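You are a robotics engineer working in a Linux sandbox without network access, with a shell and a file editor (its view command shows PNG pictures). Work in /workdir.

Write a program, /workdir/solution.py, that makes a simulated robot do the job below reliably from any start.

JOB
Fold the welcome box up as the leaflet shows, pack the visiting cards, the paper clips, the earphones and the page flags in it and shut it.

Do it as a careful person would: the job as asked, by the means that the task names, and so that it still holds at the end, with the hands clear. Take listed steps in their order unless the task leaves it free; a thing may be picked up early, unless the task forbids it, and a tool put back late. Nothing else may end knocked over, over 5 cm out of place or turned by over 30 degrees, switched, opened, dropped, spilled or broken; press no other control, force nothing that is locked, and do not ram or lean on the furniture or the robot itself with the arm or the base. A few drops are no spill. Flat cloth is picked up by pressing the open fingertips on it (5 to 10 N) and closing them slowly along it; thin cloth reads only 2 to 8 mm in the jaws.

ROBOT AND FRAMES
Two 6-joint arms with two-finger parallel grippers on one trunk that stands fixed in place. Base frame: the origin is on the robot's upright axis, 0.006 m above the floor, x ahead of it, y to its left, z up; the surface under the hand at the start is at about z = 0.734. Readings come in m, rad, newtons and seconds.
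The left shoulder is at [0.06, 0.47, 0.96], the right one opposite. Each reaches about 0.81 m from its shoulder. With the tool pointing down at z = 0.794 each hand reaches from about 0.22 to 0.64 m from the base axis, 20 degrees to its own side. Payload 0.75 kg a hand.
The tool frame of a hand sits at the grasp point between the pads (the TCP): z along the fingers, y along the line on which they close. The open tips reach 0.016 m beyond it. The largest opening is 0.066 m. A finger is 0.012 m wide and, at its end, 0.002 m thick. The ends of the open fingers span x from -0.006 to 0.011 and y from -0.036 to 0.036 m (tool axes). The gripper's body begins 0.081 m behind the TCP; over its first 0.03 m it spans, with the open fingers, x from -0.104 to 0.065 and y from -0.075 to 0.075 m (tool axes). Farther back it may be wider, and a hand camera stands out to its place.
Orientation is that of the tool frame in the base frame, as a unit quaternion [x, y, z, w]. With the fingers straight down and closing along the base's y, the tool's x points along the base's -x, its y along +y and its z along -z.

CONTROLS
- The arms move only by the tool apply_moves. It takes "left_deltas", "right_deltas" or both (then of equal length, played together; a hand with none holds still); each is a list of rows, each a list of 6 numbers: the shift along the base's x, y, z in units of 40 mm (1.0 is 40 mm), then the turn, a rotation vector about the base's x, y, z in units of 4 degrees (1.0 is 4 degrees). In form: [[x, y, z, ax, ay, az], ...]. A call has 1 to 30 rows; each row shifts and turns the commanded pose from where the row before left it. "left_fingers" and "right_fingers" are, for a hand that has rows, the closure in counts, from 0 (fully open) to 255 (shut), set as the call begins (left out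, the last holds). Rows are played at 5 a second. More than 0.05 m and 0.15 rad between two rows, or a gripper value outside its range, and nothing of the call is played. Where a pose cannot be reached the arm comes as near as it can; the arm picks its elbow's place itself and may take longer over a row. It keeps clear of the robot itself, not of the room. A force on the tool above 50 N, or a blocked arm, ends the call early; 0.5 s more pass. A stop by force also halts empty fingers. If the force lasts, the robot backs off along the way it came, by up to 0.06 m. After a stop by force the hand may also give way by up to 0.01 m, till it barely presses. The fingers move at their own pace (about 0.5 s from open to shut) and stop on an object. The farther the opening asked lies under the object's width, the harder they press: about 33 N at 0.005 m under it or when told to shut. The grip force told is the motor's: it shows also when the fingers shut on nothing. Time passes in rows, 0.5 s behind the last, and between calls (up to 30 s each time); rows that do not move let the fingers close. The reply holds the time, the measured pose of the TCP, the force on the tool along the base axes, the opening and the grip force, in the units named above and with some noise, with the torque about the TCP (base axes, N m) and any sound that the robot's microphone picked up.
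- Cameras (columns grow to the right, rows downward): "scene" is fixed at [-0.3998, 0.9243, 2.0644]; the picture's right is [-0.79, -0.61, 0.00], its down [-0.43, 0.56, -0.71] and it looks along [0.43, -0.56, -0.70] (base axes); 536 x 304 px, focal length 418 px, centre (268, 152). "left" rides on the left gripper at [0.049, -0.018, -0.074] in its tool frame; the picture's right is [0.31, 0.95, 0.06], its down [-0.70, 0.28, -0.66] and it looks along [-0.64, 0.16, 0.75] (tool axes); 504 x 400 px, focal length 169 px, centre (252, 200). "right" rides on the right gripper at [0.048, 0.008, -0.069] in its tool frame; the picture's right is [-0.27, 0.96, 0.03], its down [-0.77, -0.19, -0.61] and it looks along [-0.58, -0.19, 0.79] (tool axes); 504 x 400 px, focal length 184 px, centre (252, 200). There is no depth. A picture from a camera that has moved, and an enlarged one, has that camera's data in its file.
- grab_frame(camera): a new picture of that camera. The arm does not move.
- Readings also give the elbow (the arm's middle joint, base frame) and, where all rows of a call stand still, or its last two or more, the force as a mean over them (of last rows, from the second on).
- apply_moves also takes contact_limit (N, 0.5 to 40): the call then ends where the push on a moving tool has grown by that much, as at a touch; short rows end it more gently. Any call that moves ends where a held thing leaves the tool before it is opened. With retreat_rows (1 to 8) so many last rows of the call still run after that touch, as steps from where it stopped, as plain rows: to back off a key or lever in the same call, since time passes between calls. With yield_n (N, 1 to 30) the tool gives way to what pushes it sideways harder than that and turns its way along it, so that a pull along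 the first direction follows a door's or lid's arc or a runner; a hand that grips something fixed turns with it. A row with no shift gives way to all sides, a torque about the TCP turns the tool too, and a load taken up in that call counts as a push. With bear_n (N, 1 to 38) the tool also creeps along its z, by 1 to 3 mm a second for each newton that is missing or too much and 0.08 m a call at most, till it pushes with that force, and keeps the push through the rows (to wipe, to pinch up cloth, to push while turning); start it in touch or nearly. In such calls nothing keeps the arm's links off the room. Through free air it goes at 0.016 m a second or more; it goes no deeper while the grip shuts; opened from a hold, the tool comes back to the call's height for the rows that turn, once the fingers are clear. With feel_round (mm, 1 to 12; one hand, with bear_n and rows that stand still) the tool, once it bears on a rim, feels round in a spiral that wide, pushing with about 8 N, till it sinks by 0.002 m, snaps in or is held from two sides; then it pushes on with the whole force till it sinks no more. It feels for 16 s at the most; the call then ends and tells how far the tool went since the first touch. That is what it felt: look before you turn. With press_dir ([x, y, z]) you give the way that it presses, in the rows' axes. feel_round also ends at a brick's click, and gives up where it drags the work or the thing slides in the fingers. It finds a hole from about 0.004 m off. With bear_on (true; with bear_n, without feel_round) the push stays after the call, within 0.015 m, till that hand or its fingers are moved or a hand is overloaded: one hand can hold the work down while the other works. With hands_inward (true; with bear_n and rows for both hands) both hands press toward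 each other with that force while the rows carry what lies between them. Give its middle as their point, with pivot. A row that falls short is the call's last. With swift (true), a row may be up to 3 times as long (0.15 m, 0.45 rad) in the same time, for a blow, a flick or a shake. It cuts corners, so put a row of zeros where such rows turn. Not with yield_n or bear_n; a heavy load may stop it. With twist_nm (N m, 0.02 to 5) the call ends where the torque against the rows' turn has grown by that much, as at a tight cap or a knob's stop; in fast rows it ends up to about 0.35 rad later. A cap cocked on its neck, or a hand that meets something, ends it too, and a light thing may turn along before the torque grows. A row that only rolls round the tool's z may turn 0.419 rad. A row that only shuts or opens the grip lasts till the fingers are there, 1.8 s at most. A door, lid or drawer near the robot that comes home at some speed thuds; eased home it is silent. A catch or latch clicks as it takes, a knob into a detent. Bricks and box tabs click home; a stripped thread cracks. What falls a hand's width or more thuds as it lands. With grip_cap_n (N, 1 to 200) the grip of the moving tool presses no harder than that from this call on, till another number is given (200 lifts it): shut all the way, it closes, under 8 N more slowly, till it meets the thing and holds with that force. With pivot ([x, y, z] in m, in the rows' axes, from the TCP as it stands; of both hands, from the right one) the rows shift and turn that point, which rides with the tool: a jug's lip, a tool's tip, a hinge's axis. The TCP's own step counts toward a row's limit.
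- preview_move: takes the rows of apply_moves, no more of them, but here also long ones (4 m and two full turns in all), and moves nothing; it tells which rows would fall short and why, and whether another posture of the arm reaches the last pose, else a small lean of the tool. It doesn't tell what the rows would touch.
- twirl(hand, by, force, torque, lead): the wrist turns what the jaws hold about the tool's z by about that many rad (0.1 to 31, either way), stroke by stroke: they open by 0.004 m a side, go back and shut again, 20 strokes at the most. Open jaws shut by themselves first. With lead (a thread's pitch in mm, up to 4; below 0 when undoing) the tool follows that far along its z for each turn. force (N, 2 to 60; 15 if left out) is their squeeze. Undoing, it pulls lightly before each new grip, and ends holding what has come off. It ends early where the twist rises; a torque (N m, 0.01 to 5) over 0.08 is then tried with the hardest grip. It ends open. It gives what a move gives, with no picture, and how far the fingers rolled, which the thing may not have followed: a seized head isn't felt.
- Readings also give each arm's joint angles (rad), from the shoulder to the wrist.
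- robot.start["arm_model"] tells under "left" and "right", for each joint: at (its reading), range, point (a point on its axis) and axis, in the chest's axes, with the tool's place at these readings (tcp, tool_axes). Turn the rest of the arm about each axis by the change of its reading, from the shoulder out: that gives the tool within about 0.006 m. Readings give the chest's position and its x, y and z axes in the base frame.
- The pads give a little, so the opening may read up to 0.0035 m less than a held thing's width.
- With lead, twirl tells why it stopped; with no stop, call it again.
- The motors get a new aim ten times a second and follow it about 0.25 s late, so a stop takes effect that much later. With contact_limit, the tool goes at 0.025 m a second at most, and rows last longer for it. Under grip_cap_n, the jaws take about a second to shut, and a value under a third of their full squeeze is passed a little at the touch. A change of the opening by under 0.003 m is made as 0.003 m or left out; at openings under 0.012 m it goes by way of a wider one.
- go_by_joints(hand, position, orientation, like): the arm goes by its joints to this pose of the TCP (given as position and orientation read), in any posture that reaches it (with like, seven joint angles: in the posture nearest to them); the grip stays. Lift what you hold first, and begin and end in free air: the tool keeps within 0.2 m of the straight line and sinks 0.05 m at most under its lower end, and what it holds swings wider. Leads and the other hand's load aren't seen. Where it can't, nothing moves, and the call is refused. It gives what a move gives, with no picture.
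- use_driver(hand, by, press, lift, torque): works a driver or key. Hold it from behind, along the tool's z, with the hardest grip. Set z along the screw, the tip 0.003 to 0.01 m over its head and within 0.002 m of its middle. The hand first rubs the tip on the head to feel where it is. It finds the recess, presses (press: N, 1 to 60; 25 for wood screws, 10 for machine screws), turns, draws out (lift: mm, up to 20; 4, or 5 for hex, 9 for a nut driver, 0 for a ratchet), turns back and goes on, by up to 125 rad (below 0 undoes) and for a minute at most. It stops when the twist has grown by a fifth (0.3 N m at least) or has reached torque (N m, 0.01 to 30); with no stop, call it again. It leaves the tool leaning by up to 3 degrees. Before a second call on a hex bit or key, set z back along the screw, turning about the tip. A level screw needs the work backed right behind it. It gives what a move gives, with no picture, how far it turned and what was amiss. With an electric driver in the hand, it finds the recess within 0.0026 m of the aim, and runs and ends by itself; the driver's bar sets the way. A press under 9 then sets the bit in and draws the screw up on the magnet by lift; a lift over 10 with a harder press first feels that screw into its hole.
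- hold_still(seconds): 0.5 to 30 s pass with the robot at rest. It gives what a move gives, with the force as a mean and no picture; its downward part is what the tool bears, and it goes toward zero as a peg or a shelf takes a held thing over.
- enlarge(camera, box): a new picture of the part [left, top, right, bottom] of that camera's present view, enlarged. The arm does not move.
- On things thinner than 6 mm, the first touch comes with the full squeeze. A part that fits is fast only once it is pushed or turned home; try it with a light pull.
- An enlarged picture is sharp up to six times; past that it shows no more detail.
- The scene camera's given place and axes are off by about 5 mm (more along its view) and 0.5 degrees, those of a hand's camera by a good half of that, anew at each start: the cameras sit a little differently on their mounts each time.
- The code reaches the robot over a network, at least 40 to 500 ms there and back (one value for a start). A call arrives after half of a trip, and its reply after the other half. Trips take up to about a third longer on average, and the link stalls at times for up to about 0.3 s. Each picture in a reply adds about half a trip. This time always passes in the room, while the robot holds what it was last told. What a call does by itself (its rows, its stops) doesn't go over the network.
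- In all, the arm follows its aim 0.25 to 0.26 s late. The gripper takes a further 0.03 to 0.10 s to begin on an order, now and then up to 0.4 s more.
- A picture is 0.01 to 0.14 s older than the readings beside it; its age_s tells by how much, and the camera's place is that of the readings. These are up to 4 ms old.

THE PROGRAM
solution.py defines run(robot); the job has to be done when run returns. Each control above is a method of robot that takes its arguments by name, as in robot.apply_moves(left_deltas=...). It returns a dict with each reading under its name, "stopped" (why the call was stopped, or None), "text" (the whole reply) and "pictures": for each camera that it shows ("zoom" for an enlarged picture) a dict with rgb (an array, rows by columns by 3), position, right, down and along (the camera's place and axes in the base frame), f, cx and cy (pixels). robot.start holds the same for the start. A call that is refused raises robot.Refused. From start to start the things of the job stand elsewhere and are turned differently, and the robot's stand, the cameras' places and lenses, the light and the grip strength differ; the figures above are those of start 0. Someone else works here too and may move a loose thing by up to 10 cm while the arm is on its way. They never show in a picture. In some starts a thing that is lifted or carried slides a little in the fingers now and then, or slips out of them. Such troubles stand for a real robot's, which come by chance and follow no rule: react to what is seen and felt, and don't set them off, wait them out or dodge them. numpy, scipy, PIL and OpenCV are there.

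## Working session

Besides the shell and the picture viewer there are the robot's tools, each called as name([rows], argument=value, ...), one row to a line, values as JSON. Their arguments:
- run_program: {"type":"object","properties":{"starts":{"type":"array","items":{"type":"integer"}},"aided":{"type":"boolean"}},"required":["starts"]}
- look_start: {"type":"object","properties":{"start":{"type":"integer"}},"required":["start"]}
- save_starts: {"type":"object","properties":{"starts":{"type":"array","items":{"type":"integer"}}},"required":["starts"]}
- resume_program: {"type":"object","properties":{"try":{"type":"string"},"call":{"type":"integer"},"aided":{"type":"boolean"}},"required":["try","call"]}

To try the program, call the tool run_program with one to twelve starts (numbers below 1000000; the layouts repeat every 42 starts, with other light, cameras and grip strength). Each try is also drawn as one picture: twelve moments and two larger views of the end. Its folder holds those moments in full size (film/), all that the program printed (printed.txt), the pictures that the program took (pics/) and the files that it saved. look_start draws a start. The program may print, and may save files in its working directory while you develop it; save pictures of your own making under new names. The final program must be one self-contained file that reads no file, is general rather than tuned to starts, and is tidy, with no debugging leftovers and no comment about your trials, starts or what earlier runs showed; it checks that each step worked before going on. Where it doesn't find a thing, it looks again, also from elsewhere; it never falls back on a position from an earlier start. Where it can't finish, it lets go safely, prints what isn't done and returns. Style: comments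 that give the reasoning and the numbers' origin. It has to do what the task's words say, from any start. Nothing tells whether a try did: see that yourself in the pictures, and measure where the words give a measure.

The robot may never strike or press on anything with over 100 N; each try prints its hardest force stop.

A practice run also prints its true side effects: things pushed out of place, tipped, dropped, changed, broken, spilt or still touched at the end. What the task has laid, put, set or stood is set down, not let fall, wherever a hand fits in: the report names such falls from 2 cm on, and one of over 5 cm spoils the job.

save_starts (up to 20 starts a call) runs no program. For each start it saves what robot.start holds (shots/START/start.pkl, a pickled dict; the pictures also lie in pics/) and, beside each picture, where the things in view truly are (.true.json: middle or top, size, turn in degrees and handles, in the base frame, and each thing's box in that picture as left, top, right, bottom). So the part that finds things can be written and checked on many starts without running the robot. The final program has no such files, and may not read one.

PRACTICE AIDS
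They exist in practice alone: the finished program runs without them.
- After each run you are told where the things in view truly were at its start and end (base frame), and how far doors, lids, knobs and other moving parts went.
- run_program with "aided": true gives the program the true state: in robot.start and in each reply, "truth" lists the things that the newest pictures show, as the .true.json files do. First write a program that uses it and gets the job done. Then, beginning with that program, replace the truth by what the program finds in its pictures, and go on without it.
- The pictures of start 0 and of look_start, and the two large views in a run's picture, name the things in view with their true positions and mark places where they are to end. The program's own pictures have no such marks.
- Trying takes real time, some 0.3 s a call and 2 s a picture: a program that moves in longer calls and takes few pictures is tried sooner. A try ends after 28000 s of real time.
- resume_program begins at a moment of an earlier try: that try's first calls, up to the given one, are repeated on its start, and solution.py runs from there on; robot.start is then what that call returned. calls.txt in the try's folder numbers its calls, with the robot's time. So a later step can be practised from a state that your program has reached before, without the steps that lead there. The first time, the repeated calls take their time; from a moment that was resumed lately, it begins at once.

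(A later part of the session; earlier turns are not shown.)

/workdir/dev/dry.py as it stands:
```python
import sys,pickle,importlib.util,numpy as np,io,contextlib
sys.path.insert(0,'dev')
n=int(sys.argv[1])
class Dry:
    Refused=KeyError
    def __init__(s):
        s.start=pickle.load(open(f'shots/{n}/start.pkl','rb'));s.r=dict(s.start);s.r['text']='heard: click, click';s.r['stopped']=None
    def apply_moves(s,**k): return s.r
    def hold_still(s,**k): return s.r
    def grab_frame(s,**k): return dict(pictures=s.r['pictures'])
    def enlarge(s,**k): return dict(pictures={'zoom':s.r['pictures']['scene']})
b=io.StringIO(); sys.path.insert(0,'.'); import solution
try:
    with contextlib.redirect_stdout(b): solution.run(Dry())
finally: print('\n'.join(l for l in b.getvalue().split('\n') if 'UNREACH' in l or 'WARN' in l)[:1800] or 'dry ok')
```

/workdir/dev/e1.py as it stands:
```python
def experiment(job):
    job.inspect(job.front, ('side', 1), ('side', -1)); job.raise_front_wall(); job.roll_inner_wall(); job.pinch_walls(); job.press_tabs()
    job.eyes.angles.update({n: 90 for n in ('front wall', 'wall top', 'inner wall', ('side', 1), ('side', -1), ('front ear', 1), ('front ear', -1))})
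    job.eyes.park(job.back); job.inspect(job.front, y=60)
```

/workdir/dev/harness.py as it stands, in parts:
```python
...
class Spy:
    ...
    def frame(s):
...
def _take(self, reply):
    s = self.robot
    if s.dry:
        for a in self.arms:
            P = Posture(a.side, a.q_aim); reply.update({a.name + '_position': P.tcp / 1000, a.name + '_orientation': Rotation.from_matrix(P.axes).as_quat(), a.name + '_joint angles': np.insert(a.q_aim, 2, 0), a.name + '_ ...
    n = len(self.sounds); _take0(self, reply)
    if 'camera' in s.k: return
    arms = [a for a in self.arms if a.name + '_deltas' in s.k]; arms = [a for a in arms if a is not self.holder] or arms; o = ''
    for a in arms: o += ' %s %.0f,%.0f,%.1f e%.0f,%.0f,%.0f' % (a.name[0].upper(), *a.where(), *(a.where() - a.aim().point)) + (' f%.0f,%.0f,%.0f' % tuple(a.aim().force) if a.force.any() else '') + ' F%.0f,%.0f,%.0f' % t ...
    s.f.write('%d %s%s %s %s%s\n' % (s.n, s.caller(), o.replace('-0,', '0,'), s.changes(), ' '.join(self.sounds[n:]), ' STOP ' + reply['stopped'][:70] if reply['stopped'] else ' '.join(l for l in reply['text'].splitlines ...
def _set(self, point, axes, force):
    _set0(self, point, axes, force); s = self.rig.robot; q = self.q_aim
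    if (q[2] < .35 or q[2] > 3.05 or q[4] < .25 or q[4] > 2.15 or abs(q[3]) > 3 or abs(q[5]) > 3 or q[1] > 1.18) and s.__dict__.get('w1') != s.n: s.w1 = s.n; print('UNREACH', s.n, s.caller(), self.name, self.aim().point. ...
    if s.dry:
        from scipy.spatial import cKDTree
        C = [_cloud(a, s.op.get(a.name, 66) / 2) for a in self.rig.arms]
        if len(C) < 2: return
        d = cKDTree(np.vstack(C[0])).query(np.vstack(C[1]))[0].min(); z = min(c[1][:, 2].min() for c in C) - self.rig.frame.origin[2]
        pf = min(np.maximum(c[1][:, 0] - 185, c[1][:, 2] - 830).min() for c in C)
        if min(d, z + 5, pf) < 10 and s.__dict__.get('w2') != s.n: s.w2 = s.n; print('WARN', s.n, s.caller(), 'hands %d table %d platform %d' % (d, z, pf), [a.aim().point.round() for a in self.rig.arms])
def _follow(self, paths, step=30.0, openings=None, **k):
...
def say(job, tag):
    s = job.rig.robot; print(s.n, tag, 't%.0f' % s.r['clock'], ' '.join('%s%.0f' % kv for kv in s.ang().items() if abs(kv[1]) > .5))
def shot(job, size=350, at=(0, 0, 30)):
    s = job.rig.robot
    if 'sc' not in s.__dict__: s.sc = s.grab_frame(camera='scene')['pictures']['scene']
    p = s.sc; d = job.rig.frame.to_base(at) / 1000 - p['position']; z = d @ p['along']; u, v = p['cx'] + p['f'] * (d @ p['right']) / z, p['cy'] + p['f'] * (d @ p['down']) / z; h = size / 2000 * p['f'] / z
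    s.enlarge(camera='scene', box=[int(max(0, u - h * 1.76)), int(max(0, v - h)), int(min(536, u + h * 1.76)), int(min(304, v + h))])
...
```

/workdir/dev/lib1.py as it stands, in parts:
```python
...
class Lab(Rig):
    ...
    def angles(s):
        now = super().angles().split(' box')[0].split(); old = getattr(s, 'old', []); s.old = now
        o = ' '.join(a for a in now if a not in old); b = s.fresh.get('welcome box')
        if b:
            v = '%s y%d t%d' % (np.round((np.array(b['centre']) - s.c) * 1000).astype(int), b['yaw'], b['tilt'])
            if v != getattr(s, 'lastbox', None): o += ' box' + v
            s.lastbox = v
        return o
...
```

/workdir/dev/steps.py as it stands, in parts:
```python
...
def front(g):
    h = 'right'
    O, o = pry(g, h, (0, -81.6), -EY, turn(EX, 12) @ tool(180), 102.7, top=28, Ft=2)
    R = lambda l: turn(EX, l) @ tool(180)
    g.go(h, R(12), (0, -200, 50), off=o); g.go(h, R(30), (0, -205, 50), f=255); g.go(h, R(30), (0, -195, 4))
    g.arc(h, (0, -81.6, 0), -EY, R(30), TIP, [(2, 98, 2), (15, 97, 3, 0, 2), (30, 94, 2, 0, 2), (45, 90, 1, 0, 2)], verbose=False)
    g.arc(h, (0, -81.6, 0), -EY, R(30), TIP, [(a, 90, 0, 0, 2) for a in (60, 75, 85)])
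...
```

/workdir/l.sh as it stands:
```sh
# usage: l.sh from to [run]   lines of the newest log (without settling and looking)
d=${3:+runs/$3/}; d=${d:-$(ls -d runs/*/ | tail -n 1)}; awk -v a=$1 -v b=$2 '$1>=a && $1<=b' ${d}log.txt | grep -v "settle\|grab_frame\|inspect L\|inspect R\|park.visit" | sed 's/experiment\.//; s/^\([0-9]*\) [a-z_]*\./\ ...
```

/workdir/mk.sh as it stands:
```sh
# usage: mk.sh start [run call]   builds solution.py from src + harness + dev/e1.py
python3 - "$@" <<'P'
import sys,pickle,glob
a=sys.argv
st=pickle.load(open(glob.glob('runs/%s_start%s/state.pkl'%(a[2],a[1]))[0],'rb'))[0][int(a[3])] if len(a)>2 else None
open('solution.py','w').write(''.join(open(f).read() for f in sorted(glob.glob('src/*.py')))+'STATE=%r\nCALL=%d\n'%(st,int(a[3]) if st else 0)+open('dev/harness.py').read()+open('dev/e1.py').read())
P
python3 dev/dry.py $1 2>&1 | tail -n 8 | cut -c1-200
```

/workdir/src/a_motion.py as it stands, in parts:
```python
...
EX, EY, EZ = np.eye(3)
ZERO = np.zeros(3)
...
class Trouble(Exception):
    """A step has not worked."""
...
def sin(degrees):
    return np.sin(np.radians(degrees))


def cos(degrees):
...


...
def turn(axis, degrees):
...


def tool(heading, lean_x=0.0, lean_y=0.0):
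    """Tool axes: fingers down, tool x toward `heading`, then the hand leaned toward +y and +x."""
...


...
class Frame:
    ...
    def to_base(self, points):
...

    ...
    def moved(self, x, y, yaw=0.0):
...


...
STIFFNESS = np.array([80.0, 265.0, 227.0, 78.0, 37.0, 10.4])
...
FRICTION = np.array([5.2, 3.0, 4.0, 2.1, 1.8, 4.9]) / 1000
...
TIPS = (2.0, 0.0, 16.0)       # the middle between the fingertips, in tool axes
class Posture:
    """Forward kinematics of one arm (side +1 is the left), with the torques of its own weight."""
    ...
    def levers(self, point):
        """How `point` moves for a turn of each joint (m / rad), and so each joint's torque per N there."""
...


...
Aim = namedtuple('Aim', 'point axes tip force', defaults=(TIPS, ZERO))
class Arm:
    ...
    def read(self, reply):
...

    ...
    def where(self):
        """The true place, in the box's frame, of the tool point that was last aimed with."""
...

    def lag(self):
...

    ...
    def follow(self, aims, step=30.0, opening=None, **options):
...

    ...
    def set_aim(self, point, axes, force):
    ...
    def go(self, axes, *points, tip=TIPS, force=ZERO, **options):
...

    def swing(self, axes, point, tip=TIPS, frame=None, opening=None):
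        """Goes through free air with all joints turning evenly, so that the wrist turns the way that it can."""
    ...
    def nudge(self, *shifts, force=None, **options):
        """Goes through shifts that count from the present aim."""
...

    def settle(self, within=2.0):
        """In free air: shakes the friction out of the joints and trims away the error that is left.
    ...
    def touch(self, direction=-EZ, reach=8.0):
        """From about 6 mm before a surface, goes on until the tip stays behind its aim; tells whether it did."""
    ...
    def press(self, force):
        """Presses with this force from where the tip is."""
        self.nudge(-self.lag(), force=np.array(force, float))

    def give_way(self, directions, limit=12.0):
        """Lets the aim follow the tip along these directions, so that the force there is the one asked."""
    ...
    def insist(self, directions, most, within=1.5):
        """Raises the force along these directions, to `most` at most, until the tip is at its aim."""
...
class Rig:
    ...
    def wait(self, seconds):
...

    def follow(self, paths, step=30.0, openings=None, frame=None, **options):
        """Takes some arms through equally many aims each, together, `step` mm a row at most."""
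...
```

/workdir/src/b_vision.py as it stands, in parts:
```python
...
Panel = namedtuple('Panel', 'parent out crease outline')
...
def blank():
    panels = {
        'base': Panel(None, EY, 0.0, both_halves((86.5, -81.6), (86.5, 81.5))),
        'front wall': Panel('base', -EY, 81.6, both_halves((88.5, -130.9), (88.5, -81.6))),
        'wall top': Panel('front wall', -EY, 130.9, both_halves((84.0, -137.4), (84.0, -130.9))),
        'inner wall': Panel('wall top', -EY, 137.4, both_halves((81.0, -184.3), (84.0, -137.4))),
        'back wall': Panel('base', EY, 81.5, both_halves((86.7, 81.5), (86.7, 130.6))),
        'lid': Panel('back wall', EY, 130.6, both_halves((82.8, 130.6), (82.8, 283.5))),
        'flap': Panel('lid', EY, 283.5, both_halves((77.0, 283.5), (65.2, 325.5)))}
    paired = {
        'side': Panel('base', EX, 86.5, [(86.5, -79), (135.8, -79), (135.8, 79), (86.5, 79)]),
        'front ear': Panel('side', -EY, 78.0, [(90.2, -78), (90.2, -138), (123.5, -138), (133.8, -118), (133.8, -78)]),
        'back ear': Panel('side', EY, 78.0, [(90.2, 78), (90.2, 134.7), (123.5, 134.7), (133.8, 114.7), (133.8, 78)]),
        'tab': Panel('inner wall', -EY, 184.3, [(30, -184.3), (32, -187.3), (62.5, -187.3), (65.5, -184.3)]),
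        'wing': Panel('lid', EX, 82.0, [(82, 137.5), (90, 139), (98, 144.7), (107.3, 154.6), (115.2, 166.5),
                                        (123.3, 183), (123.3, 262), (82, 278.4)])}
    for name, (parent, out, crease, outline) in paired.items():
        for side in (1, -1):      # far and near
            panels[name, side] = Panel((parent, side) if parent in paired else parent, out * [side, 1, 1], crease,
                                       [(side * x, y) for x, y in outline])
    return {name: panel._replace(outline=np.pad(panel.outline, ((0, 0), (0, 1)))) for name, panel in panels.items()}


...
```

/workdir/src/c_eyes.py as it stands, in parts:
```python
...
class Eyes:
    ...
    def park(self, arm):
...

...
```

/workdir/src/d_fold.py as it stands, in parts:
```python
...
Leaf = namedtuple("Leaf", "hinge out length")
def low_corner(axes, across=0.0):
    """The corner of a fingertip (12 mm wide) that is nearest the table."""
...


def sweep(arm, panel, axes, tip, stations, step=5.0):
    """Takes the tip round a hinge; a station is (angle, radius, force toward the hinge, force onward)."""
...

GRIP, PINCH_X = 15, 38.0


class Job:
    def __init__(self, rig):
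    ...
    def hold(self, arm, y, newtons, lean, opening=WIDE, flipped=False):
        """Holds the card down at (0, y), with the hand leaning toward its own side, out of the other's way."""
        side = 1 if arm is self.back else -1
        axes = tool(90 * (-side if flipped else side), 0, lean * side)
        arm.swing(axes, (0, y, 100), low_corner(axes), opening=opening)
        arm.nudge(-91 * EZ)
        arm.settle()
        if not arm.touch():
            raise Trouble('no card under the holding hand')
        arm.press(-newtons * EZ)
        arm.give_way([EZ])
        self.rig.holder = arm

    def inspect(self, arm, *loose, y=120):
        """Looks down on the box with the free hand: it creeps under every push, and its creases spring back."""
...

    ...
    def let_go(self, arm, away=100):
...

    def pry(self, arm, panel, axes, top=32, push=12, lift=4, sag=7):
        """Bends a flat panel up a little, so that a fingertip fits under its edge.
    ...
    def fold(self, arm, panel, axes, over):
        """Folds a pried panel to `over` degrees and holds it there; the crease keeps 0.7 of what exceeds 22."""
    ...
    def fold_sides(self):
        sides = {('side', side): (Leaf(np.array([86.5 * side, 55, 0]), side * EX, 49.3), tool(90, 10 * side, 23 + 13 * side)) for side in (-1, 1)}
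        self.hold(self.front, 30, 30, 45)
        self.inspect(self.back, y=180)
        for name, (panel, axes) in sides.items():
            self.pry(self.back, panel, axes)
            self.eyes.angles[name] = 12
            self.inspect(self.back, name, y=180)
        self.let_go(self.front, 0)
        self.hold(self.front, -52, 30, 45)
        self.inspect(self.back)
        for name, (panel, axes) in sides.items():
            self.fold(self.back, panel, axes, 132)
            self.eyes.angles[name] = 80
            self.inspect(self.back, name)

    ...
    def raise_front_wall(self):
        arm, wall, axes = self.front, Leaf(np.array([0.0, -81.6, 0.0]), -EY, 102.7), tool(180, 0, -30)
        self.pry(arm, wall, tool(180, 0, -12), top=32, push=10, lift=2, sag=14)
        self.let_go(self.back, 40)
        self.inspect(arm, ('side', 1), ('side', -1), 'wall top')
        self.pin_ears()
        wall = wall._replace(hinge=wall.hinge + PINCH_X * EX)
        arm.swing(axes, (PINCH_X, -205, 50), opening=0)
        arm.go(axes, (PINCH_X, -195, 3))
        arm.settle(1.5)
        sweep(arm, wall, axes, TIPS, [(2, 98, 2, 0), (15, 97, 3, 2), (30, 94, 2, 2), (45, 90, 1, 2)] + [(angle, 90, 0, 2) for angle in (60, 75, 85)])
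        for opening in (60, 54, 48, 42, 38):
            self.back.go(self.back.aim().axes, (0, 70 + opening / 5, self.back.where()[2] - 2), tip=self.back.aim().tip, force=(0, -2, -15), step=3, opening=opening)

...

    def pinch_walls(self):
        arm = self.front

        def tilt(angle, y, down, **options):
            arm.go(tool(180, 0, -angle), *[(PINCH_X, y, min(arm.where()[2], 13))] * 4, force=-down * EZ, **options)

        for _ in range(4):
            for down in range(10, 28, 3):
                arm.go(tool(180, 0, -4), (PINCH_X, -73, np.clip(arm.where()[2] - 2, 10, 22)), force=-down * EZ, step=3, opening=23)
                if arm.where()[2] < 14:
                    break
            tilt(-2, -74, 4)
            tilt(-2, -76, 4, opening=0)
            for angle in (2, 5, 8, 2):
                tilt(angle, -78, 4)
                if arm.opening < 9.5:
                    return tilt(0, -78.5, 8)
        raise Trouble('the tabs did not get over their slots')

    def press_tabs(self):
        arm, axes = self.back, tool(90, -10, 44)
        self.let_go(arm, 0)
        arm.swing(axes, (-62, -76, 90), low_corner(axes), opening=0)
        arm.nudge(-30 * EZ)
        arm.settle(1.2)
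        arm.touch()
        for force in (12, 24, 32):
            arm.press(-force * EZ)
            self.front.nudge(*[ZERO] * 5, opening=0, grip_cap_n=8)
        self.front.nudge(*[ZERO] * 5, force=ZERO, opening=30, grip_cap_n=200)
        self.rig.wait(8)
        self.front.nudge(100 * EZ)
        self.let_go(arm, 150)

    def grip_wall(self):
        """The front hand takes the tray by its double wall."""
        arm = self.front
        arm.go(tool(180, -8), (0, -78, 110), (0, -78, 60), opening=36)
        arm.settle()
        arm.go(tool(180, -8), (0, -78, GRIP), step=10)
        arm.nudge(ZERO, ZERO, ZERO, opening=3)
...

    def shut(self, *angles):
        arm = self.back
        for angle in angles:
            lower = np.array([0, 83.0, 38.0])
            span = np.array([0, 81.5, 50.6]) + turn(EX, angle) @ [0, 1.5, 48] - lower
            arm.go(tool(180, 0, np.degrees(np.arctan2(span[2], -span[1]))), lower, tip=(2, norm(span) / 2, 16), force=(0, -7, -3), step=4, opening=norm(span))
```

```bash
cd /workdir; sh l.sh 287 400
```

```text
287 pry R -3,-184,-0.2 e-3,2,-0 f0,7,-4 F8,12,-7 
288 give_way R -3,-184,-0.2 e-3,0,-0 f0,7,-4 F9,13,-9 
289 pry R -3,-183,-0.3 e-3,0,-0 f0,10,-2 F7,14,-8 
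290 pry R -12,-145,56.5 e-9,23,2 f0,10,-3 F0,-1,3 WT12 IW-2 
291 press R -12,-146,56.5 e-1,-1,0 F5,7,-2 
292 pry R -12,-156,136.1 e0,-1,-0 F0,0,3 
296 TRACK 272 0.84 err -1,-2,0.4 
297 pry R -1,-189,80.4 e-1,0,0 F-6,-6,3 w66.0 box1,2,0 
298 pry R -2,-190,7.1 e-2,-1,1 F-1,-1,-2 
301 touch R 0,-190,-0.1 e0,-1,3 F5,4,-6 
302 pry R 0,-190,-0.1 e0,-1,0 f0,0,-4 F-2,-3,2 
303 pry R -2,-180,-0.0 e-2,6,0 f0,7,-4 F4,6,-4 IW-1 
304 give_way R -2,-180,-0.1 e-2,1,0 f0,7,-4 F9,13,-8 
305 give_way R -2,-180,-0.1 e-2,0,0 f0,7,-4 F10,14,-10 
306 pry R -2,-179,-0.1 e-2,0,0 f0,10,-2 F10,17,-11 
307 pry R -6,-147,54.6 e-4,17,0 f0,10,-3 F-1,2,6 FW24 WT30 IW9 
308 pry R -1,-173,51.7 e1,2,2 F-6,-5,4 FW7 WT14 IW1 
309 pry R -1,-175,121.0 e1,0,1 F1,0,3 
310 let_go L 3,69,112.8 e2,0,-0 F-6,5,3 
314 TRACK 327 0.91 err -1,-2,0.3 RS=79 LS=77 WT=23
315 pin_ears L 0,85,110.3 e0,1,0 F1,1,-3 w65.5 
316 pin_ears L 2,85,68.3 e2,1,2 F4,-3,-3 
318 pin_ears L 0,83,48.3 e0,-1,0 f0,-2,-8 F3,-4,-12 LS79 LB87 RB86 
319 raise_front_wall R 40,-206,52.2 e2,-1,2 F-1,-1,-2 w0.0 
320 raise_front_wall R 38,-196,4.5 e0,-1,2 F4,3,-3 
323 raise_front_wall R 42,-108,86.8 e4,-19,-3 f0,2,0 F7,9,-2 RS77 LF78 LB95 RB83 FW50 WT32 IW8 BW4 box2,3,1 tilt4 
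324 raise_front_wall R 42,-90,91.6 e4,-1,2 f0,2,0 F6,8,-2 LS81 RS76 LF84 RF82 LB93 RB82 FW65 WT28 IW7 box2,4,1 tilt4 
325 raise_front_wall L 2,81,45.9 e2,-1,0 f0,-2,-15 F3,-5,-20 w58.3 LS82 RS78 LF85 RF84 LB91 FW68 WT26 IW6 BW3 box2,4,1 tilt3 
326 raise_front_wall L 2,79,43.8 e2,-1,-0 f0,-2,-15 F4,-5,-18 w52.5 LS85 RS81 LF87 RF85 FW70 WT25 BW1 box2,4,1 tilt1 
327 raise_front_wall L 1,78,41.2 e1,-2,-1 f0,-2,-15 F3,-4,-20 w45.5 LS88 RS85 LF88 RF87 LB92 FW71 box2,4,1 
328 raise_front_wall L 1,78,38.3 e1,0,-1 f0,-2,-15 F6,-6,-19 w39.0 LS91 RS89 LF89 RF88 RB83 
329 raise_front_wall L 1,75,38.6 e1,-3,2 f0,-2,-15 F5,-5,-22 w39.0 LB96 RB87 
330 roll_inner_wall R 37,-58,85.5 e-1,2,1 f0,2,-2 F6,6,-4 w32.0 LF90 RF90 LB97 RB89 FW90 WT27 IW7 
331 roll_inner_wall R 37,-43,74.3 e-1,4,3 f0,1,-3 F6,4,-6 w45.2 LB98 WT46 IW12 
332 insist R 38,-43,73.0 e0,5,2 f0,-1,-3 F2,1,-5 LS92 WT48 
333 insist R 40,-47,71.3 e2,1,0 f0,-4,-3 F2,1,-5 IW11 
334 roll_inner_wall R 40,-43,58.7 e2,0,1 f0,0,-3 F5,5,-6 w48.5 RS90 LB99 RB90 WT68 IW12 
335 roll_inner_wall R 40,-43,43.7 e2,0,1 f0,0,-3 F6,6,-5 w48.5 RS89 WT92 
336 roll_inner_wall R 40,-45,36.5 e2,3,5 f0,0,-2 F7,5,-7 w40.5 RS90 WT98 IW21 
337 insist R 40,-46,33.5 e2,2,2 f0,0,-5 F4,4,-6 IW25 
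338 insist R 40,-46,32.3 e2,2,1 f0,0,-6 F0,1,-8 WT99 IW28 
339 roll_inner_wall R 39,-49,30.0 e1,6,6 f0,0,-2 F5,6,-6 w34.0 WT98 IW34 
340 insist R 38,-49,28.0 e0,5,4 f0,-1,-5 F-1,-1,-7 IW37 
341 insist R 37,-53,22.3 e-1,1,-2 f0,-2,-6 F3,0,-5 IW50 
342 roll_inner_wall R 36,-54,21.9 e-2,6,2 f0,0,-1 F6,4,-4 w27.5 IW52 
343 insist R 36,-54,21.7 e-2,5,2 f0,-2,-1 F5,2,-4 IW53 
344 insist R 36,-57,20.7 e-2,3,1 f0,-5,-1 F4,-1,-2 IW58 
345 pinch_walls R 35,-68,15.3 e-3,5,-3 f0,0,-10 F5,2,-7 w23.8 WT97 IW60 
346 pinch_walls R 35,-67,12.1 e-3,6,-1 f0,0,-13 F0,-4,-13 w24.8 WT98 
347 tilt R 35,-67,12.0 e-3,7,-0 f0,0,-4 F7,6,-5 WT97 
348 tilt R 35,-68,12.0 e-3,8,0 f0,0,-4 F-8,-12,2 w23.5 FW89 WT94 IW65 
349 tilt R 35,-69,12.7 e-3,9,1 f0,0,-4 F-9,-12,2 WT92 IW70 
350 tilt R 35,-70,13.3 e-3,8,1 f0,0,-4 F-8,-11,1 RB89 WT87 IW77 box2,3,0 
351 tilt R 35,-71,13.4 e-3,7,0 f0,0,-4 F-7,-9,2 WT80 IW87 
352 tilt R 35,-72,14.0 e-3,6,1 f0,0,-4 F7,5,-4 IW88 
353 pinch_walls R 33,-72,7.0 e-5,1,-5 f0,0,-10 F-6,-7,1 w23.0 LB98 WT79 
354 tilt R 34,-72,4.4 e-4,2,-3 f0,0,-4 F8,7,-3 
355 tilt R 34,-76,4.0 e-4,0,-0 f0,0,-4 F-1,-3,-5 w8.5 FW90 WT69 IW111 
356 tilt R 34,-75,3.9 e-4,3,-0 f0,0,-4 F-6,-9,-1 
357 tilt R 34,-76,3.7 e-4,3,-0 f0,0,-8 F8,7,-12 WT71 IW109 
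358 let_go L -2,74,146.9 e-2,-3,1 F0,1,4 LB84 RB83 
359 press_tabs L -65,-78,90.4 e-3,-2,0 F3,-6,-3 w0.0 
360 press_tabs L -65,-77,60.1 e-3,-1,0 F0,0,-3 box2,4,0 
362 touch L -64,-77,52.4 e-2,-1,1 F2,-4,-4 WT72 
363 touch L -63,-78,52.1 e-1,-2,3 F3,-5,-5 
364 press L -68,-79,51.3 e-5,-1,-1 f0,0,-12 F-1,4,-3 
365 press_tabs R 34,-75,3.4 e-4,3,-0 f0,0,-8 F4,1,-10 w9.0 WT74 IW106 
366 press L -69,-79,50.2 e-1,1,-1 f0,0,-24 F-7,13,-9 WT76 IW105 
367 press_tabs R 35,-75,3.1 e-3,3,-1 f0,0,-8 F4,2,-10 w9.0 WT77 IW103 
368 press L -69,-79,50.0 e0,0,-0 f0,0,-32 F-9,15,-15 WT78 
369 press_tabs R 35,-75,2.9 e-3,3,-1 f0,0,-8 F3,3,-10 w9.0 IW102 
370 press_tabs R 37,-78,3.1 e-1,1,-1 F8,7,-2 w30.0 LF91 RF91 FW91 WT80 IW99 click click
371 press_tabs FW90 
372 press_tabs R 38,-76,102.6 e0,2,-1 F0,1,4 
373 let_go L -68,71,159.5 e1,0,-1 F-4,5,2 LF90 RF90 box1,7,0 
378 TRACK 371 0.90 err -1,-2,0.1 
```

```bash
cd /workdir
python3 - <<'P'
s=open('src/a_motion.py').read()
s=s.replace('''        """Presses with this force from where the tip is."""
        self.nudge(-self.lag(), force=np.array(force, float))
''','''        """Presses with this force from where the tip is. No joint moves, so friction opposes the change of force."""
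        point, change = self.rig.frame.to_base(self.where()), self.rig.frame.axes @ force - self.force
        self.set_aim(point, self.axes, self.force)
        self.way = np.clip(Posture(self.side, self.q).levers(point) @ change / (STIFFNESS * FRICTION), -1, 1)
        self.nudge(ZERO, force=np.array(force, float))
''')
open('src/a_motion.py','w').write(s)
s=open('src/b_vision.py').read()
s=s.replace("'base': Panel(None, EY, 0.0,","'base': Panel(None, -EY, -81.5,")
open('src/b_vision.py','w').write(s)
s=open('src/d_fold.py').read()
s=s.replace("self.pry(arm, wall, tool(180, 0, -12), top=32, push=10, lift=2, sag=14)","self.pry(arm, Leaf(-112 * EY, -EY, 72.3), tool(180, 0, -12), top=35, push=10, lift=2, sag=14)")
s=s.replace("self.hold(self.front, 30, 30, 45)","self.hold(self.front, 30, 24, 45)").replace("self.hold(self.front, -52, 30, 45)","self.hold(self.front, -52, 24, 45)")
s=s.replace('''        arm.press(-newtons * EZ)
        arm.give_way([EZ])
''','''        arm.press(-newtons * EZ)
''')
a=s.index('    def pinch_walls(');b=s.index('    def shut(')
s=s[:a]+'''    def pinch_walls(self):
        arm = self.front

        def tilt(angle, y, down, **options):
            arm.go(tool(180, 0, -angle), *[(PINCH_X, y, np.clip(arm.where()[2], 5, 12))] * 5, force=-down * EZ, **options)

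        for _ in range(6):
            for down in range(10, 28, 3):
                arm.go(tool(180, 0, -4), (PINCH_X, -73, np.clip(arm.where()[2] - 2, 8, 22)), force=-down * EZ, step=3, opening=23)
                if arm.where()[2] < 10:
                    break
            tilt(-3, -74, 3)
            tilt(-3, -76, 3, opening=0)
            for angle in (2, 6, 9, 2):
                tilt(angle, -78, 3)
                if arm.opening < 9.5:
                    arm.go(tool(180), arm.where(), force=-8 * EZ)
                    self.rig.frame = self.rig.frame.moved(0, arm.where()[1] + 78.4)
                    return
        raise Trouble('the tabs did not get over their slots')

    def press_tabs(self):
        arm, axes = self.back, tool(90, -10, 44)
        self.let_go(arm, 0)
        arm.go(axes, (-64, 0, 100), (-64, -76, 85), (-64, -76, 59), tip=low_corner(axes), opening=0)
        arm.settle(1.2)
        arm.touch()
        arm.press(-15 * EZ)
        self.front.nudge(*[ZERO] * 5, force=ZERO, opening=13)
        arm.press(-28 * EZ)
        self.rig.wait(8)
        self.let_go(arm, 150)
        self.release_wall()
        self.eyes.angles.update({name: 90 for name in TRAY})

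    def grip_wall(self):
        """The front hand takes the tray by its double wall."""
        arm = self.front
        arm.swing(tool(180, -8), (0, -78, 110), opening=36)
        arm.nudge(-50 * EZ)
        arm.settle()
        arm.go(tool(180, -8), (0, -78, GRIP), step=10)
        arm.nudge(*[ZERO] * 4, opening=3)
        if not 6 < arm.opening < 12:
            raise Trouble('the hand missed the front wall')

    def slide_tray(self, y):
        self.rig.frame = self.home.moved(0, y)
        self.front.go(tool(180, -8), (0, -78, GRIP), step=10)

    def release_wall(self):
        self.rig.holder = None
        self.front.nudge(ZERO, ZERO, force=ZERO, opening=36)
        self.front.nudge(100 * EZ)

    def tuck_ear(self, side):
        arm, axes = self.back, tool(90, 0, 24 + 4 * side)

        def station(angle, height=28):
            return side * (88 - 46 * sin(angle)), 78 + 46 * cos(angle), height

        arm.swing(axes, station(35, 110), opening=0)
        arm.go(axes, station(35))
        arm.settle()
        arm.go(axes, *map(station, (55, 75, 90, 105, 120, 130, 140)), step=6)
        self.rig.wait(12)
        arm.go(axes, *map(station, (110, 80, 55)), station(55, 110), step=12)

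    def lift_lid(self):
        """The front hand rocks the gripped tray forward, so that the other gets its fingers under the lid."""
        arm, axes, edge = self.back, tool(180, 0, 70), np.array([0.0, -83.0, 0.0])

        def rocked(tilt):
            return Aim(edge + turn(EX, tilt) @ [0, 5, GRIP], turn(EX, tilt) @ tool(180, -8))

        arm.swing(axes, (0, 350, 150), opening=0)
        arm.go(axes, (0, 345, 95))
        self.front.follow([rocked(tilt) for tilt in (10, 20, 28)], 5)
        say(self, 'rocked'); shot(self, 500, (0, 120, 50))
        arm.go(axes, (0, 330, 62), (0, 265, 62), step=12)
        self.front.follow([rocked(tilt) for tilt in (20, 10, 0)], 5)
        self.release_wall()

    def raise_back_wall(self):
        arm, axes, wall, tip = self.back, tool(180, 0, 41), BACK_WALL, (2, 1, 16)
        self.hold(self.front, -18, 24, 26, flipped=True)
        arm.follow([Aim((0, 215, 100), tool(180, 0, 70), tip), Aim((0, 165, 115), tool(180, 0, 70), tip), Aim((0, 142, 60), tool(180, 0, 62), tip), Aim((0, 134, 28), tool(180, 0, 44), tip), Aim((0, 136, 6), axes, tip)], 8)
        arm.settle()
        arm.touch()
        arm.nudge(-arm.lag(), force=-4 * EZ)
        arm.nudge(-2 * wall.out, force=-3 * EZ - 8 * wall.out)
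        arm.give_way([wall.out])
        arm.nudge(ZERO, force=-1.5 * EZ - 13 * wall.out)
        arm.give_way([wall.out])
        felt = wall._replace(hinge=arm.where() - wall.length * wall.out)
        sweep(arm, felt, axes, tip, [(angle, wall.length, 13 - angle / 12, 5) for angle in (10, 25, 40, 55, 70, 84)], 4)
        self.rig.wait(5)
        sweep(arm, wall, tool(180, 0, 55), tip, [(70, 52, 0, 0), (35, 65, 0, 0), (25, 260, 0, 0)], 15)

    def lay_lid(self):
        arm, axes = self.back, tool(90, 0, 8)
        arm.swing(axes, (0, 270, 265))
        arm.go(axes, (0, 105, 265), (0, 110, 185), (0, 175, 165), (0, 225, 100), (0, 165, 65), (0, 112, 45), step=15)
        shot(self, 500, (0, 120, 50))
        sweep(arm, BACK_WALL, axes, TIPS, [(angle, 43, 0, -6) for angle in (45, 30, 15, 5)], 4)
        arm.insist([EZ], 14)
        self.rig.wait(12)
        arm.follow([Aim((0, 135, 20), axes), Aim((0, 265, 12), tool(90, 0, 30))], 15)
        self.let_go(self.front, 0)
        self.hold(self.front, 156, 24, 30, flipped=True)
        self.eyes.angles.update({'base': 20, 'back wall': 20})
        shot(self, 500, (0, 120, 50))

    def fold_lid_panels(self):
        arm = self.back
        arm.nudge(120 * EZ + 60 * EY)
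        self.inspect(arm, y=310)
        for side, lean in ((1, 24), (-1, 12)):
            wing, axes = Leaf(np.array([82.0 * side, 248, 0]), side * EX, 41.3), tool(270, 10 * side, lean)
            self.pry(arm, wing._replace(hinge=wing.hinge - 25 * EY), axes)
            self.fold(arm, wing, axes, 158)
            self.eyes.angles['wing', side] = 88
            self.inspect(arm, ('wing', side), y=310)
        flap, axes = Leaf(283.5 * EY, EY, 42), tool(180, 0, 14)
        self.pry(arm, flap, axes)
        self.fold(arm, flap, axes, 118)
        self.eyes.angles['flap'] = 68
        self.inspect(arm, 'flap', y=310)

'''+s[b:]
s=s.replace("GRIP, PINCH_X = 15, 38.0\n","""GRIP, PINCH_X = 15, 38.0
BACK_WALL = Leaf(81.5 * EY, EY, 49.1)
TRAY = ['front wall', 'wall top', 'inner wall'] + [(name, side) for name in ('side', 'front ear') for side in (1, -1)]
""")
open('src/d_fold.py','w').write(s)
open('dev/e1.py','w').write('''def experiment(job):
    job.rig.frame = job.rig.frame.moved(0, job.front.where()[1] + 78.4); job.press_tabs()
    job.eyes.park(job.back); job.inspect(job.front, y=60)
    job.grip_wall(); job.slide_tray(-105); job.inspect(job.back); job.tuck_ear(1); job.tuck_ear(-1); job.inspect(job.back)
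    job.lift_lid(); job.raise_back_wall(); job.lay_lid(); job.fold_lid_panels()
''')
h=open('dev/harness.py').read()
h=h.replace("s.op.get(a.name, 66) / 1000})","max(s.op.get(a.name, 66), 8) / 1000})")
open('dev/harness.py','w').write(h)
P
sed -i 's/tail -n 8/tail -n 14/' mk.sh; sed -i "s/\[a.aim().point.round() for a in self.rig.arms\])/*[a.aim().point.round().astype(int).tolist() for a in self.rig.arms])/" dev/harness.py; sh mk.sh 14 059 357
```

```text
    _follow0(self, paths, step, openings, **k)
    ~~~~~~~~^^^^^^^^^^^^^^^^^^^^^^^^^^^^^^^^^^
  File "/workdir/solution.py", line 339, in follow
    aim_at(part)
    ~~~~~~^^^^^^
  File "/workdir/solution.py", line 218, in <lambda>
    return rows, lambda part: self.set_aim(point + part * shift, spin(part * swing) @ axes, force + part * change)
                              ~~~~~~~~~~~~^^^^^^^^^^^^^^^^^^^^^^^^^^^^^^^^^^^^^^^^^^^^^^^^^^^^^^^^^^^^^^^^^^^^^^^^
  File "/workdir/solution.py", line 1362, in _set
    _set0(self, point, axes, force); s = self.rig.robot; q = self.q_aim
    ~~~~~^^^^^^^^^^^^^^^^^^^^^^^^^^
  File "/workdir/solution.py", line 224, in set_aim
    raise Trouble('the %s arm cannot reach that far' % self.name)
solution.Trouble: the left arm cannot reach that far
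```

```bash
cd /workdir && python3 - <<'P'
s=open('src/d_fold.py').read()
s=s.replace('''        arm.swing(axes, (0, 270, 265))
        arm.go(axes, (0, 105, 265), (0, 110, 185), (0, 175, 165), (0, 225, 100), (0, 165, 65), (0, 112, 45), step=15)
''','''        arm.swing(axes, (-112, 290, 210))
        arm.go(axes, (-112, 100, 210), (-105, 100, 160), (-100, 150, 155), (-95, 190, 130), (-60, 220, 100), (0, 165, 65), (0, 112, 45), step=15)
''')
open('src/d_fold.py','w').write(s)
P
sh mk.sh 14 059 357
```

```text
WARN 478 fold_lid_panels.fold hands 9 table 45 platform 106 [-53, 248, 12] [0, 156, 3]
```

resume_program(try="059_start14", call=357, aided=true)

```text
start 14: the program crashed; ended at 1190 s after 213 calls; force stops 0; side effects: welcome lid is still touched; picture: runs/060_start14/film.png
truly, at the start (base frame, m): welcome box middle [0.467, -0.094, 0.733], turned 6.0 degrees; visiting cards middle [0.56, 0.254, 0.741], turned 11.0 degrees; welcome box inside top [0.467, -0.092, 0.735], turned 6.0 degrees; paper clips middle [0.581, -0.438, 0.742], turned 133.0 degrees; earphones middle [0.361, 0.302, 0.744], turned -68.0 degrees; page flags middle [0.589, -0.322, 0.74], turned 60.0 degrees; welcome box left lid wing middle [0.343, 0.104, 0.733], turned to 0.0 degrees (shut 90.0, open 0.0); welcome box lid middle [0.444, 0.112, 0.733], turned to 0.0 degrees (shut 90.0, open 0.0); welcome box left back ear middle [0.345, -0.001, 0.733], turned to 0.0 degrees (shut 90.0, open 0.0); welcome box lid flap middle [0.433, 0.208, 0.733], turned to 0.0 degrees (shut 90.0, open 0.0); welcome box back wall middle [0.455, 0.011, 0.733], turned to -0.0 degrees (shut 90.0, open 0.0); welcome box left front ear middle [0.368, -0.213, 0.733], turned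 to -0.0 degrees (shut 90.0, open 0.0); welcome box inner wall middle [0.485, -0.255, 0.733], turned to 0.0 degrees (shut 90.0, open 0.0); welcome box wall top middle [0.481, -0.227, 0.733], turned to -0.0 degrees (shut 90.0, open 0.0); welcome box front wall middle [0.478, -0.2, 0.733], turned to -0.0 degrees (shut 90.0, open 0.0); welcome box right lid wing middle [0.544, 0.126, 0.733], turned to 0.0 degrees (shut 90.0, open 0.0)
truly, at the end (base frame, m): welcome box middle [0.406, -0.103, 0.735], turned 0.0 degrees; visiting cards middle [0.541, 0.373, 0.741], turned 90.0 degrees; welcome box inside top [0.406, -0.101, 0.736], turned 0.0 degrees; paper clips middle [0.581, -0.438, 0.742], turned 133.0 degrees; earphones middle [0.398, 0.411, 0.744], turned 1.0 degrees; page flags middle [0.589, -0.322, 0.74], turned 60.0 degrees; welcome box back wall middle [0.406, 0.003, 0.733], turned to 1.0 degrees (shut 90.0, open 0.0); welcome box lid middle [0.405, 0.104, 0.733], turned to 0.1 degrees (shut 90.0, open 0.0); welcome box left back ear middle [0.346, -0.025, 0.758], turned to 90.0 degrees (shut 90.0, open 0.0); welcome box right back ear middle [0.465, -0.024, 0.758], turned to 89.5 degrees (shut 90.0, open 0.0); welcome box right lid wing middle [0.485, 0.108, 0.752], turned to 97.7 degrees (shut 90.0, open 0.0); welcome box left lid wing middle [0.309, 0.107, 0.745], turned to 39.5 degrees (shut 90.0, open 0.0); welcome box lid flap middle [0.405, 0.201, 0.734], turned to 1.2 degrees (shut 90.0, open 0.0); welcome box left side middle [0.319, -0.103, 0.759], turned to 89.1 degrees (shut 90.0, open 0.0); welcome box right side middle [0.493, -0.102, 0.759], turned to 89.5 degrees (shut 90.0, open 0.0); welcome box inner wall middle [0.406, -0.177, 0.761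], turned to 90.5 degrees (shut 90.0, open 0.0)
truly, parts that move: welcome box left lid wing turns from 90 (shut) to 0 (open) degrees: 0 at the start, 0 to 76.4 on the way, 39.5 at the end; welcome box lid turns from 90 (shut) to 0 (open) degrees: 0 at the start, -1.2 to 12.6 on the way, 0.1 at the end; welcome box left back ear turns from 90 (shut) to 0 (open) degrees: 0 at the start, 0 to 150.6 on the way, 90 at the end; welcome box lid flap turns from 90 (shut) to 0 (open) degrees: 0 at the start, 0 to 2 on the way, 1.2 at the end; welcome box back wall turns from 90 (shut) to 0 (open) degrees: -0 at the start, -1.9 to 91.3 on the way, 1 at the end; welcome box left front ear turns from 90 (shut) to 0 (open) degrees: -0 at the start, -0 to 90 on the way, 89.6 at the end; welcome box inner wall turns from 90 (shut) to 0 (open) degrees: 0 at the start, -1.5 to 110.7 on the way, 90.5 at the end; welcome box wall top turns from 90 (shut) to 0 (open) degrees: -0 at the start, -0 to 98.6 on the way, 88.7 at the end
404 rocked t866 LS89 RS90 LF90 RF90 LB90 RB90 FW90 WT90 IW91
Traceback (most recent call last):
  File "solution.py", line 1404, in run
    try: experiment(job)
         ~~~~~~~~~~^^^^^
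  File "solution.py", line 1423, in experiment
    job.lift_lid(); job.raise_back_wall(); job.lay_lid(); job.fold_lid_panels()
                                                          ~~~~~~~~~~~~~~~~~~~^^
  File "solution.py", line 1121, in fold_lid_panels
    self.pry(arm, wing._replace(hinge=wing.hinge - 25 * EY), axes)
    ~~~~~~~~^^^^^^^^^^^^^^^^^^^^^^^^^^^^^^^^^^^^^^^^^^^^^^^^^^^^^^
  File "solution.py", line 893, in pry
    raise Trouble('a panel would not come off the table')
<run_path>.Trouble: a panel would not come off the table
```

```bash
cd /workdir; sh l.sh 359 600
```

```text
359 press_tabs L -66,-73,55.7 e-2,3,-3 F3,-4,-4 w0.0 box2,1,0 
361 touch L -66,-76,51.9 e-2,0,2 F6,-9,-8 WT73 IW108 BW-1 box2,0,0 tilt1 
362 touch L -66,-77,51.8 e-2,-1,4 F5,-10,-9 IW107 
363 press L -65,-76,51.5 e0,1,-0 f0,0,-15 F-1,1,-17 WT74 IW106 box2,0,1 
364 press_tabs R 37,-77,2.9 e-1,4,-1 F2,0,-2 w13.2 LS91 FW89 WT86 IW93 click click
365 press L -63,-61,29.0 e2,12,-19 f0,0,-28 F-4,3,-16 LS89 WT90 IW89 
366 press_tabs box2,1,1 
367 let_go L -64,78,158.3 e2,1,0 F-4,5,3 box1,0,1 
368 release_wall R 38,-77,2.8 e0,5,-1 F-2,-3,-1 w36.2 
369 release_wall R 36,-78,103.3 e-2,3,-1 F0,0,3 
374 TRACK 355 0.89 err -1,-1,-0.3 
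375 grip_wall R 2,-78,109.9 e2,0,-0 F-7,-8,2 w36.0 box1,1,0 
376 grip_wall R 2,-78,59.9 e2,0,-0 F-1,0,-2 
379 grip_wall R 0,-79,16.1 e0,-1,1 F0,0,-2 
380 grip_wall R 0,-79,15.2 e0,-1,0 F-3,-1,-4 w8.8 FW90 IW90 
381 slide_tray R 0,-77,15.8 e0,1,1 F-5,-6,4 box1,2,1 
385 TRACK 437 0.97 err -1,-1,-0.1 
386 tuck_ear L 62,116,109.6 e0,0,-0 F0,-1,-2 w0.0 box1,1,0 
387 tuck_ear L 62,116,27.2 e0,1,-1 F0,1,-2 
389 tuck_ear L 59,43,28.8 e1,0,1 F11,-11,-4 RB152 box1,0,0 
390 tuck_ear RB150 
391 tuck_ear L 53,105,110.5 e2,0,0 F-1,1,3 RB90 box2,0,0 
392 tuck_ear L -63,114,109.6 e-2,-1,-0 F-6,8,2 w0.0 
393 tuck_ear L -63,114,29.2 e-1,-2,1 F0,1,-3 
395 tuck_ear L -57,42,29.6 e2,0,2 F5,-9,-2 LB150 
396 tuck_ear LB151 IW91 
397 tuck_ear L -48,103,110.6 e2,-1,1 F0,0,4 LB90 box1,0,0 
401 TRACK 444 0.97 err -1,-1,-0.0 
402 lift_lid L 2,349,153.1 e2,-1,3 F-6,1,3 w0.0 box1,1,0 
403 lift_lid L 0,344,97.9 e0,-1,3 F4,-2,-3 
404 lift_lid R -1,-85,16.8 e-1,0,1 F-1,-2,-2 box-1,-8,1 tilt27 
406 shot enlarge scene
407 lift_lid L 0,264,64.1 e0,-1,2 F4,-2,-3 BW-2 LID-1 
408 lift_lid R 0,-78,17.0 e0,0,2 F3,4,-2 LID10 FL2 box1,3,-1 tilt2 
409 release_wall R 0,-78,17.2 e0,0,2 F0,1,-0 w35.7 FW89 WT89 IW90 LID1 box1,1,0 tilt14 
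410 release_wall R 0,-78,115.8 e0,0,1 F0,1,4 
411 hold R 0,-17,101.2 e0,1,1 F-1,-1,-2 w65.8 
412 hold R 0,-18,12.7 e0,0,4 F4,2,-3 LID5 box1,2,-1 tilt10 
416 touch R 1,-18,2.1 e1,0,2 F5,2,-7 LID12 box2,3,-1 
417 press R 1,-18,1.6 e0,0,-1 f0,0,-24 F-2,-3,-22 LID13 
418 raise_back_wall L 4,137,15.2 e4,1,9 F5,-6,-4 BW61 LID10 box1,3,-1 
419 raise_back_wall L 4,137,8.0 e4,1,2 F4,-6,-4 LID9 
424 touch L -2,136,-0.8 e-2,0,2 F6,-8,-8 BW61 LID7 
425 raise_back_wall L -2,136,-0.8 e0,0,0 f0,0,-4 F-7,5,2 
426 raise_back_wall L -18,121,-0.4 e-16,-13,0 f0,-8,-3 F4,-6,-2 BW68 
427 raise_back_wall L -27,112,2.5 e-25,-22,3 f0,-13,-2 F3,-5,-0 BW72 
428 raise_back_wall L -38,85,29.5 e-11,17,-22 f0,-6,-5 F17,-32,-8 LB111 RB111 BW91 LID1 
429 raise_back_wall box1,2,-1 
430 raise_back_wall L -3,316,110.2 e-3,-1,0 F-5,2,5 LB90 RB90 BW42 FL1 
431 lay_lid L -116,288,210.5 e-4,-2,0 F-1,0,3 
432 lay_lid L -54,210,95.3 e-54,98,50 F5,-6,-2 LID-1 
433 lay_lid L -5,111,44.9 e-5,-1,-0 F7,-9,-1 BW35 
434 shot enlarge scene
435 lay_lid L -4,130,2.2 e-4,6,-2 f0,1,-6 F-1,0,-15 
436 insist L -4,130,2.2 e-4,6,-2 f0,1,-4 F5,-6,-14 
437 insist L -4,130,2.2 e-4,6,-2 f0,1,-3 F3,-4,-13 
438 insist L -4,130,2.2 e-4,6,-2 f0,1,-2 F1,-2,-11 
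439 insist L -4,130,2.3 e-4,6,-1 f0,1,-0 F1,-1,-10 
440 lay_lid 
441 lay_lid L -3,265,13.1 e-3,0,1 F-5,3,5 
442 let_go R 1,-18,111.4 e1,0,-1 F0,2,5 
443 hold R -3,158,98.3 e-3,2,-2 F8,8,0 w65.8 BW1 
444 hold R -3,157,8.0 e-3,1,-1 F6,6,-3 
446 touch R 0,156,2.4 e0,0,2 F5,6,-4 box1,2,-1 tilt1 
447 press R 0,156,1.5 e0,-1,-1 f0,0,-24 F-1,-3,-22 
448 shot enlarge scene
449 fold_lid_panels L -3,324,131.9 e-3,-1,-0 F-1,1,3 
453 TRACK 244 0.92 err -1,-2,-0.0 
454 pry L 123,222,81.0 e-4,-1,1 F9,-6,-1 w66.0 box1,2,0 tilt1 
455 pry L 123,222,8.0 e-3,-1,2 F5,-4,-2 
459 touch L 127,224,-0.7 e1,1,2 F10,-6,-5 
460 pry L 127,224,-0.7 e0,1,0 f0,0,-4 F-4,2,2 
461 pry L 122,225,-0.9 e-2,2,-0 f-7,0,-4 F-21,6,3 
462 give_way L 122,226,0.4 e0,3,1 f-7,0,-4 F-22,8,4 RW2 
463 pry L 122,225,3.8 e0,2,5 f-12,0,-2 F-20,4,4 RW7 
464 pry L 105,226,33.2 e-11,0,8 f-13,0,-2 F-14,2,-4 RW56 box1,2,1 tilt1 
465 pry L 124,226,25.9 e0,1,-0 F8,-5,-2 RW26 
466 pry L 125,225,96.6 e1,0,0 F-1,1,3 RW25 
467 fold L 129,248,79.7 e0,0,-0 F-11,6,3 w66.0 
468 fold L 127,249,4.5 e-1,1,1 F7,-3,-2 
471 fold L 97,245,19.4 e-7,-3,-3 f-4,0,2 F-12,5,8 RW62 box1,2,1 tilt1 
472 fold L 53,250,11.4 e0,2,-0 f-1,0,-3 F-1,-1,-5 RW161 
473 fold RW164 
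474 fold L 91,247,48.6 e0,-1,0 F7,-4,-1 RW98 
475 fold L 97,248,89.7 e0,0,-0 F-1,0,4 
479 TRACK 239 0.91 err -1,-2,-0.5 RW=99
480 pry L -127,224,78.7 e0,1,-1 F-1,2,-0 w66.0 box1,2,0 tilt1 
481 pry L -126,223,6.3 e0,0,0 F0,1,-2 box1,1,0 tilt1 
483 touch L -128,223,-3.4 e-2,0,-0 F3,-4,-3 
484 touch L -127,221,-4.6 e-1,-2,0 F3,-3,-2 
485 touch L -127,221,-6.2 e-1,-2,1 F3,-4,-2 
486 pry L -126,220,0.3 e0,-3,1 F-4,5,5 
487 pry L -122,222,0.2 e2,-1,1 f7,0,0 F11,-5,-5 
488 give_way L -122,222,-0.3 e0,-1,1 f7,0,0 F12,-6,-6 
489 pry L -122,222,-0.5 e0,-1,0 f12,0,0 F16,-7,-6 
490 pry L -119,222,15.6 e-3,0,-6 f13,0,-2 F16,-3,5 LW23 
491 insist L -78,227,30.2 e38,5,9 f14,0,0 F0,-1,4 LW6 
492 insist L -80,225,30.6 e36,4,9 f13,0,-2 F-2,1,3 
493 insist L -83,225,30.1 e33,3,9 f11,0,-5 F-2,3,2 
494 insist L -87,224,29.7 e28,2,8 f10,0,-7 F-1,2,-0 
495 insist L -92,226,28.0 e24,5,7 f8,0,-10 F1,-1,-2 
496 insist L -96,226,26.6 e19,4,5 f6,0,-12 F-1,-1,-2 
497 press L -94,224,31.1 e2,-2,5 F1,-2,1 
498 pry L -106,226,106.5 e1,-1,-0 F-1,0,4 
502 TRACK 251 0.92 err -1,-1,0.1 
503 pry L -127,223,80.5 e1,0,1 F-4,6,2 w66.0 
504 pry L -127,223,7.5 e1,0,2 F-1,1,-3 
506 touch L -129,224,-2.5 e-1,1,0 F2,-4,-3 box1,2,0 tilt1 
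507 touch L -128,222,-4.3 e0,-1,1 F2,-3,-3 
508 touch L -128,222,-6.0 e0,-1,1 F3,-3,-3 
509 pry L -128,221,0.1 e0,-2,1 F-3,5,4 
510 pry L -122,223,0.4 e4,0,1 f7,0,0 F9,-6,-5 LW5 
511 give_way L -122,223,-0.3 e0,0,1 f7,0,0 F12,-6,-4 LW4 
512 pry L -122,223,-0.7 e0,0,0 f12,0,0 F17,-7,-5 LW3 
513 pry L -117,223,17.4 e-2,0,-4 f13,0,-2 F16,-3,3 LW30 
514 insist L -110,221,23.8 e6,-2,3 f14,0,0 F11,-2,-0 LW47 box1,1,0 tilt1 
515 insist L -91,221,30.2 e24,-2,9 f13,0,-2 F4,2,4 LW76 
516 insist L -92,221,29.8 e24,-2,9 f11,0,-5 F3,2,2 
517 insist L -94,223,29.3 e21,0,8 f10,0,-7 F3,0,0 LW72 
518 insist L -96,224,28.3 e19,1,7 f8,0,-10 F1,0,-0 LW69 
519 insist L -100,225,26.5 e15,2,5 f6,0,-12 F2,0,-2 LW62 
520 press L -102,224,29.2 e-2,-1,3 F2,-3,2 LW60 box1,2,0 tilt1 
521 pry L -110,224,106.1 e0,0,-0 F-2,-1,3 LW39 
525 TRACK 219 0.88 err -1,-2,0.1 
526 pry L -125,223,81.5 e0,0,1 F-5,5,3 w66.0 
527 pry L -125,223,8.3 e0,0,2 F-2,0,-2 
529 touch L -126,224,-2.6 e0,1,0 F2,-4,-3 
530 touch L -126,223,-4.8 e0,0,0 F3,-5,-4 
531 touch L -126,222,-5.7 e0,-1,1 F3,-3,-3 
532 pry L -126,222,-0.5 e-1,-1,1 F-2,3,4 
533 pry L -108,226,1.4 e15,3,2 f7,0,0 F4,-3,-2 
534 pry L -96,224,4.7 e27,1,6 f15,0,0 F5,-3,-2 LW58 
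535 press L -99,225,3.7 e-3,1,-1 F1,-2,-2 LW55 
536 pry L -106,224,84.8 e0,0,0 F0,-1,4 LW39 
540 TRACK 221 0.88 err -1,-1,0.1 
541 pry L -126,223,79.9 e0,0,-0 F-3,5,3 w66.0 box1,1,0 tilt1 
542 pry L -127,223,5.8 e-1,0,-0 F0,1,-2 
544 touch L -127,223,-3.4 e0,0,-0 F1,-4,-4 
545 touch L -127,223,-4.3 e0,0,1 F2,-5,-3 
546 touch L -126,223,-6.2 e0,0,1 F2,-3,-3 
547 pry L -127,222,-0.9 e-1,-1,0 F-3,4,4 
548 pry L -108,223,3.1 e16,0,4 f7,0,0 F2,-1,-2 LW40 
549 pry L -93,224,4.9 e31,1,6 f17,0,0 F5,-2,-2 LW62 
550 press L -97,226,3.5 e-4,1,-1 F1,-1,-2 LW57 
551 pry L -103,225,84.6 e0,0,-0 F0,0,4 LW40 
555 TRACK 222 0.85 err -1,-1,0.1 
556 pry L -129,223,80.4 e0,0,0 F-4,5,2 w66.0 
557 pry L -130,223,7.6 e-1,0,2 F0,0,-2 
559 touch L -130,224,-2.9 e0,1,0 F2,-4,-2 
560 touch L -129,223,-4.5 e0,0,1 F4,-5,-2 
561 touch L -130,223,-6.7 e0,0,0 F2,-5,-3 
562 pry L -128,222,-0.2 e1,-1,1 F-4,4,4 
563 pry L -110,225,2.0 e17,2,3 f7,0,0 F1,-2,-1 
564 pry L -99,223,4.8 e29,0,6 f15,0,0 F4,-1,-0 LW54 
565 press L -101,225,2.8 e-2,2,-2 F2,-2,-2 LW52 
566 pry L -107,224,83.8 e2,0,-1 F0,0,3 LW40 
570 TRACK 217 0.89 err -1,-1,0.1 
```

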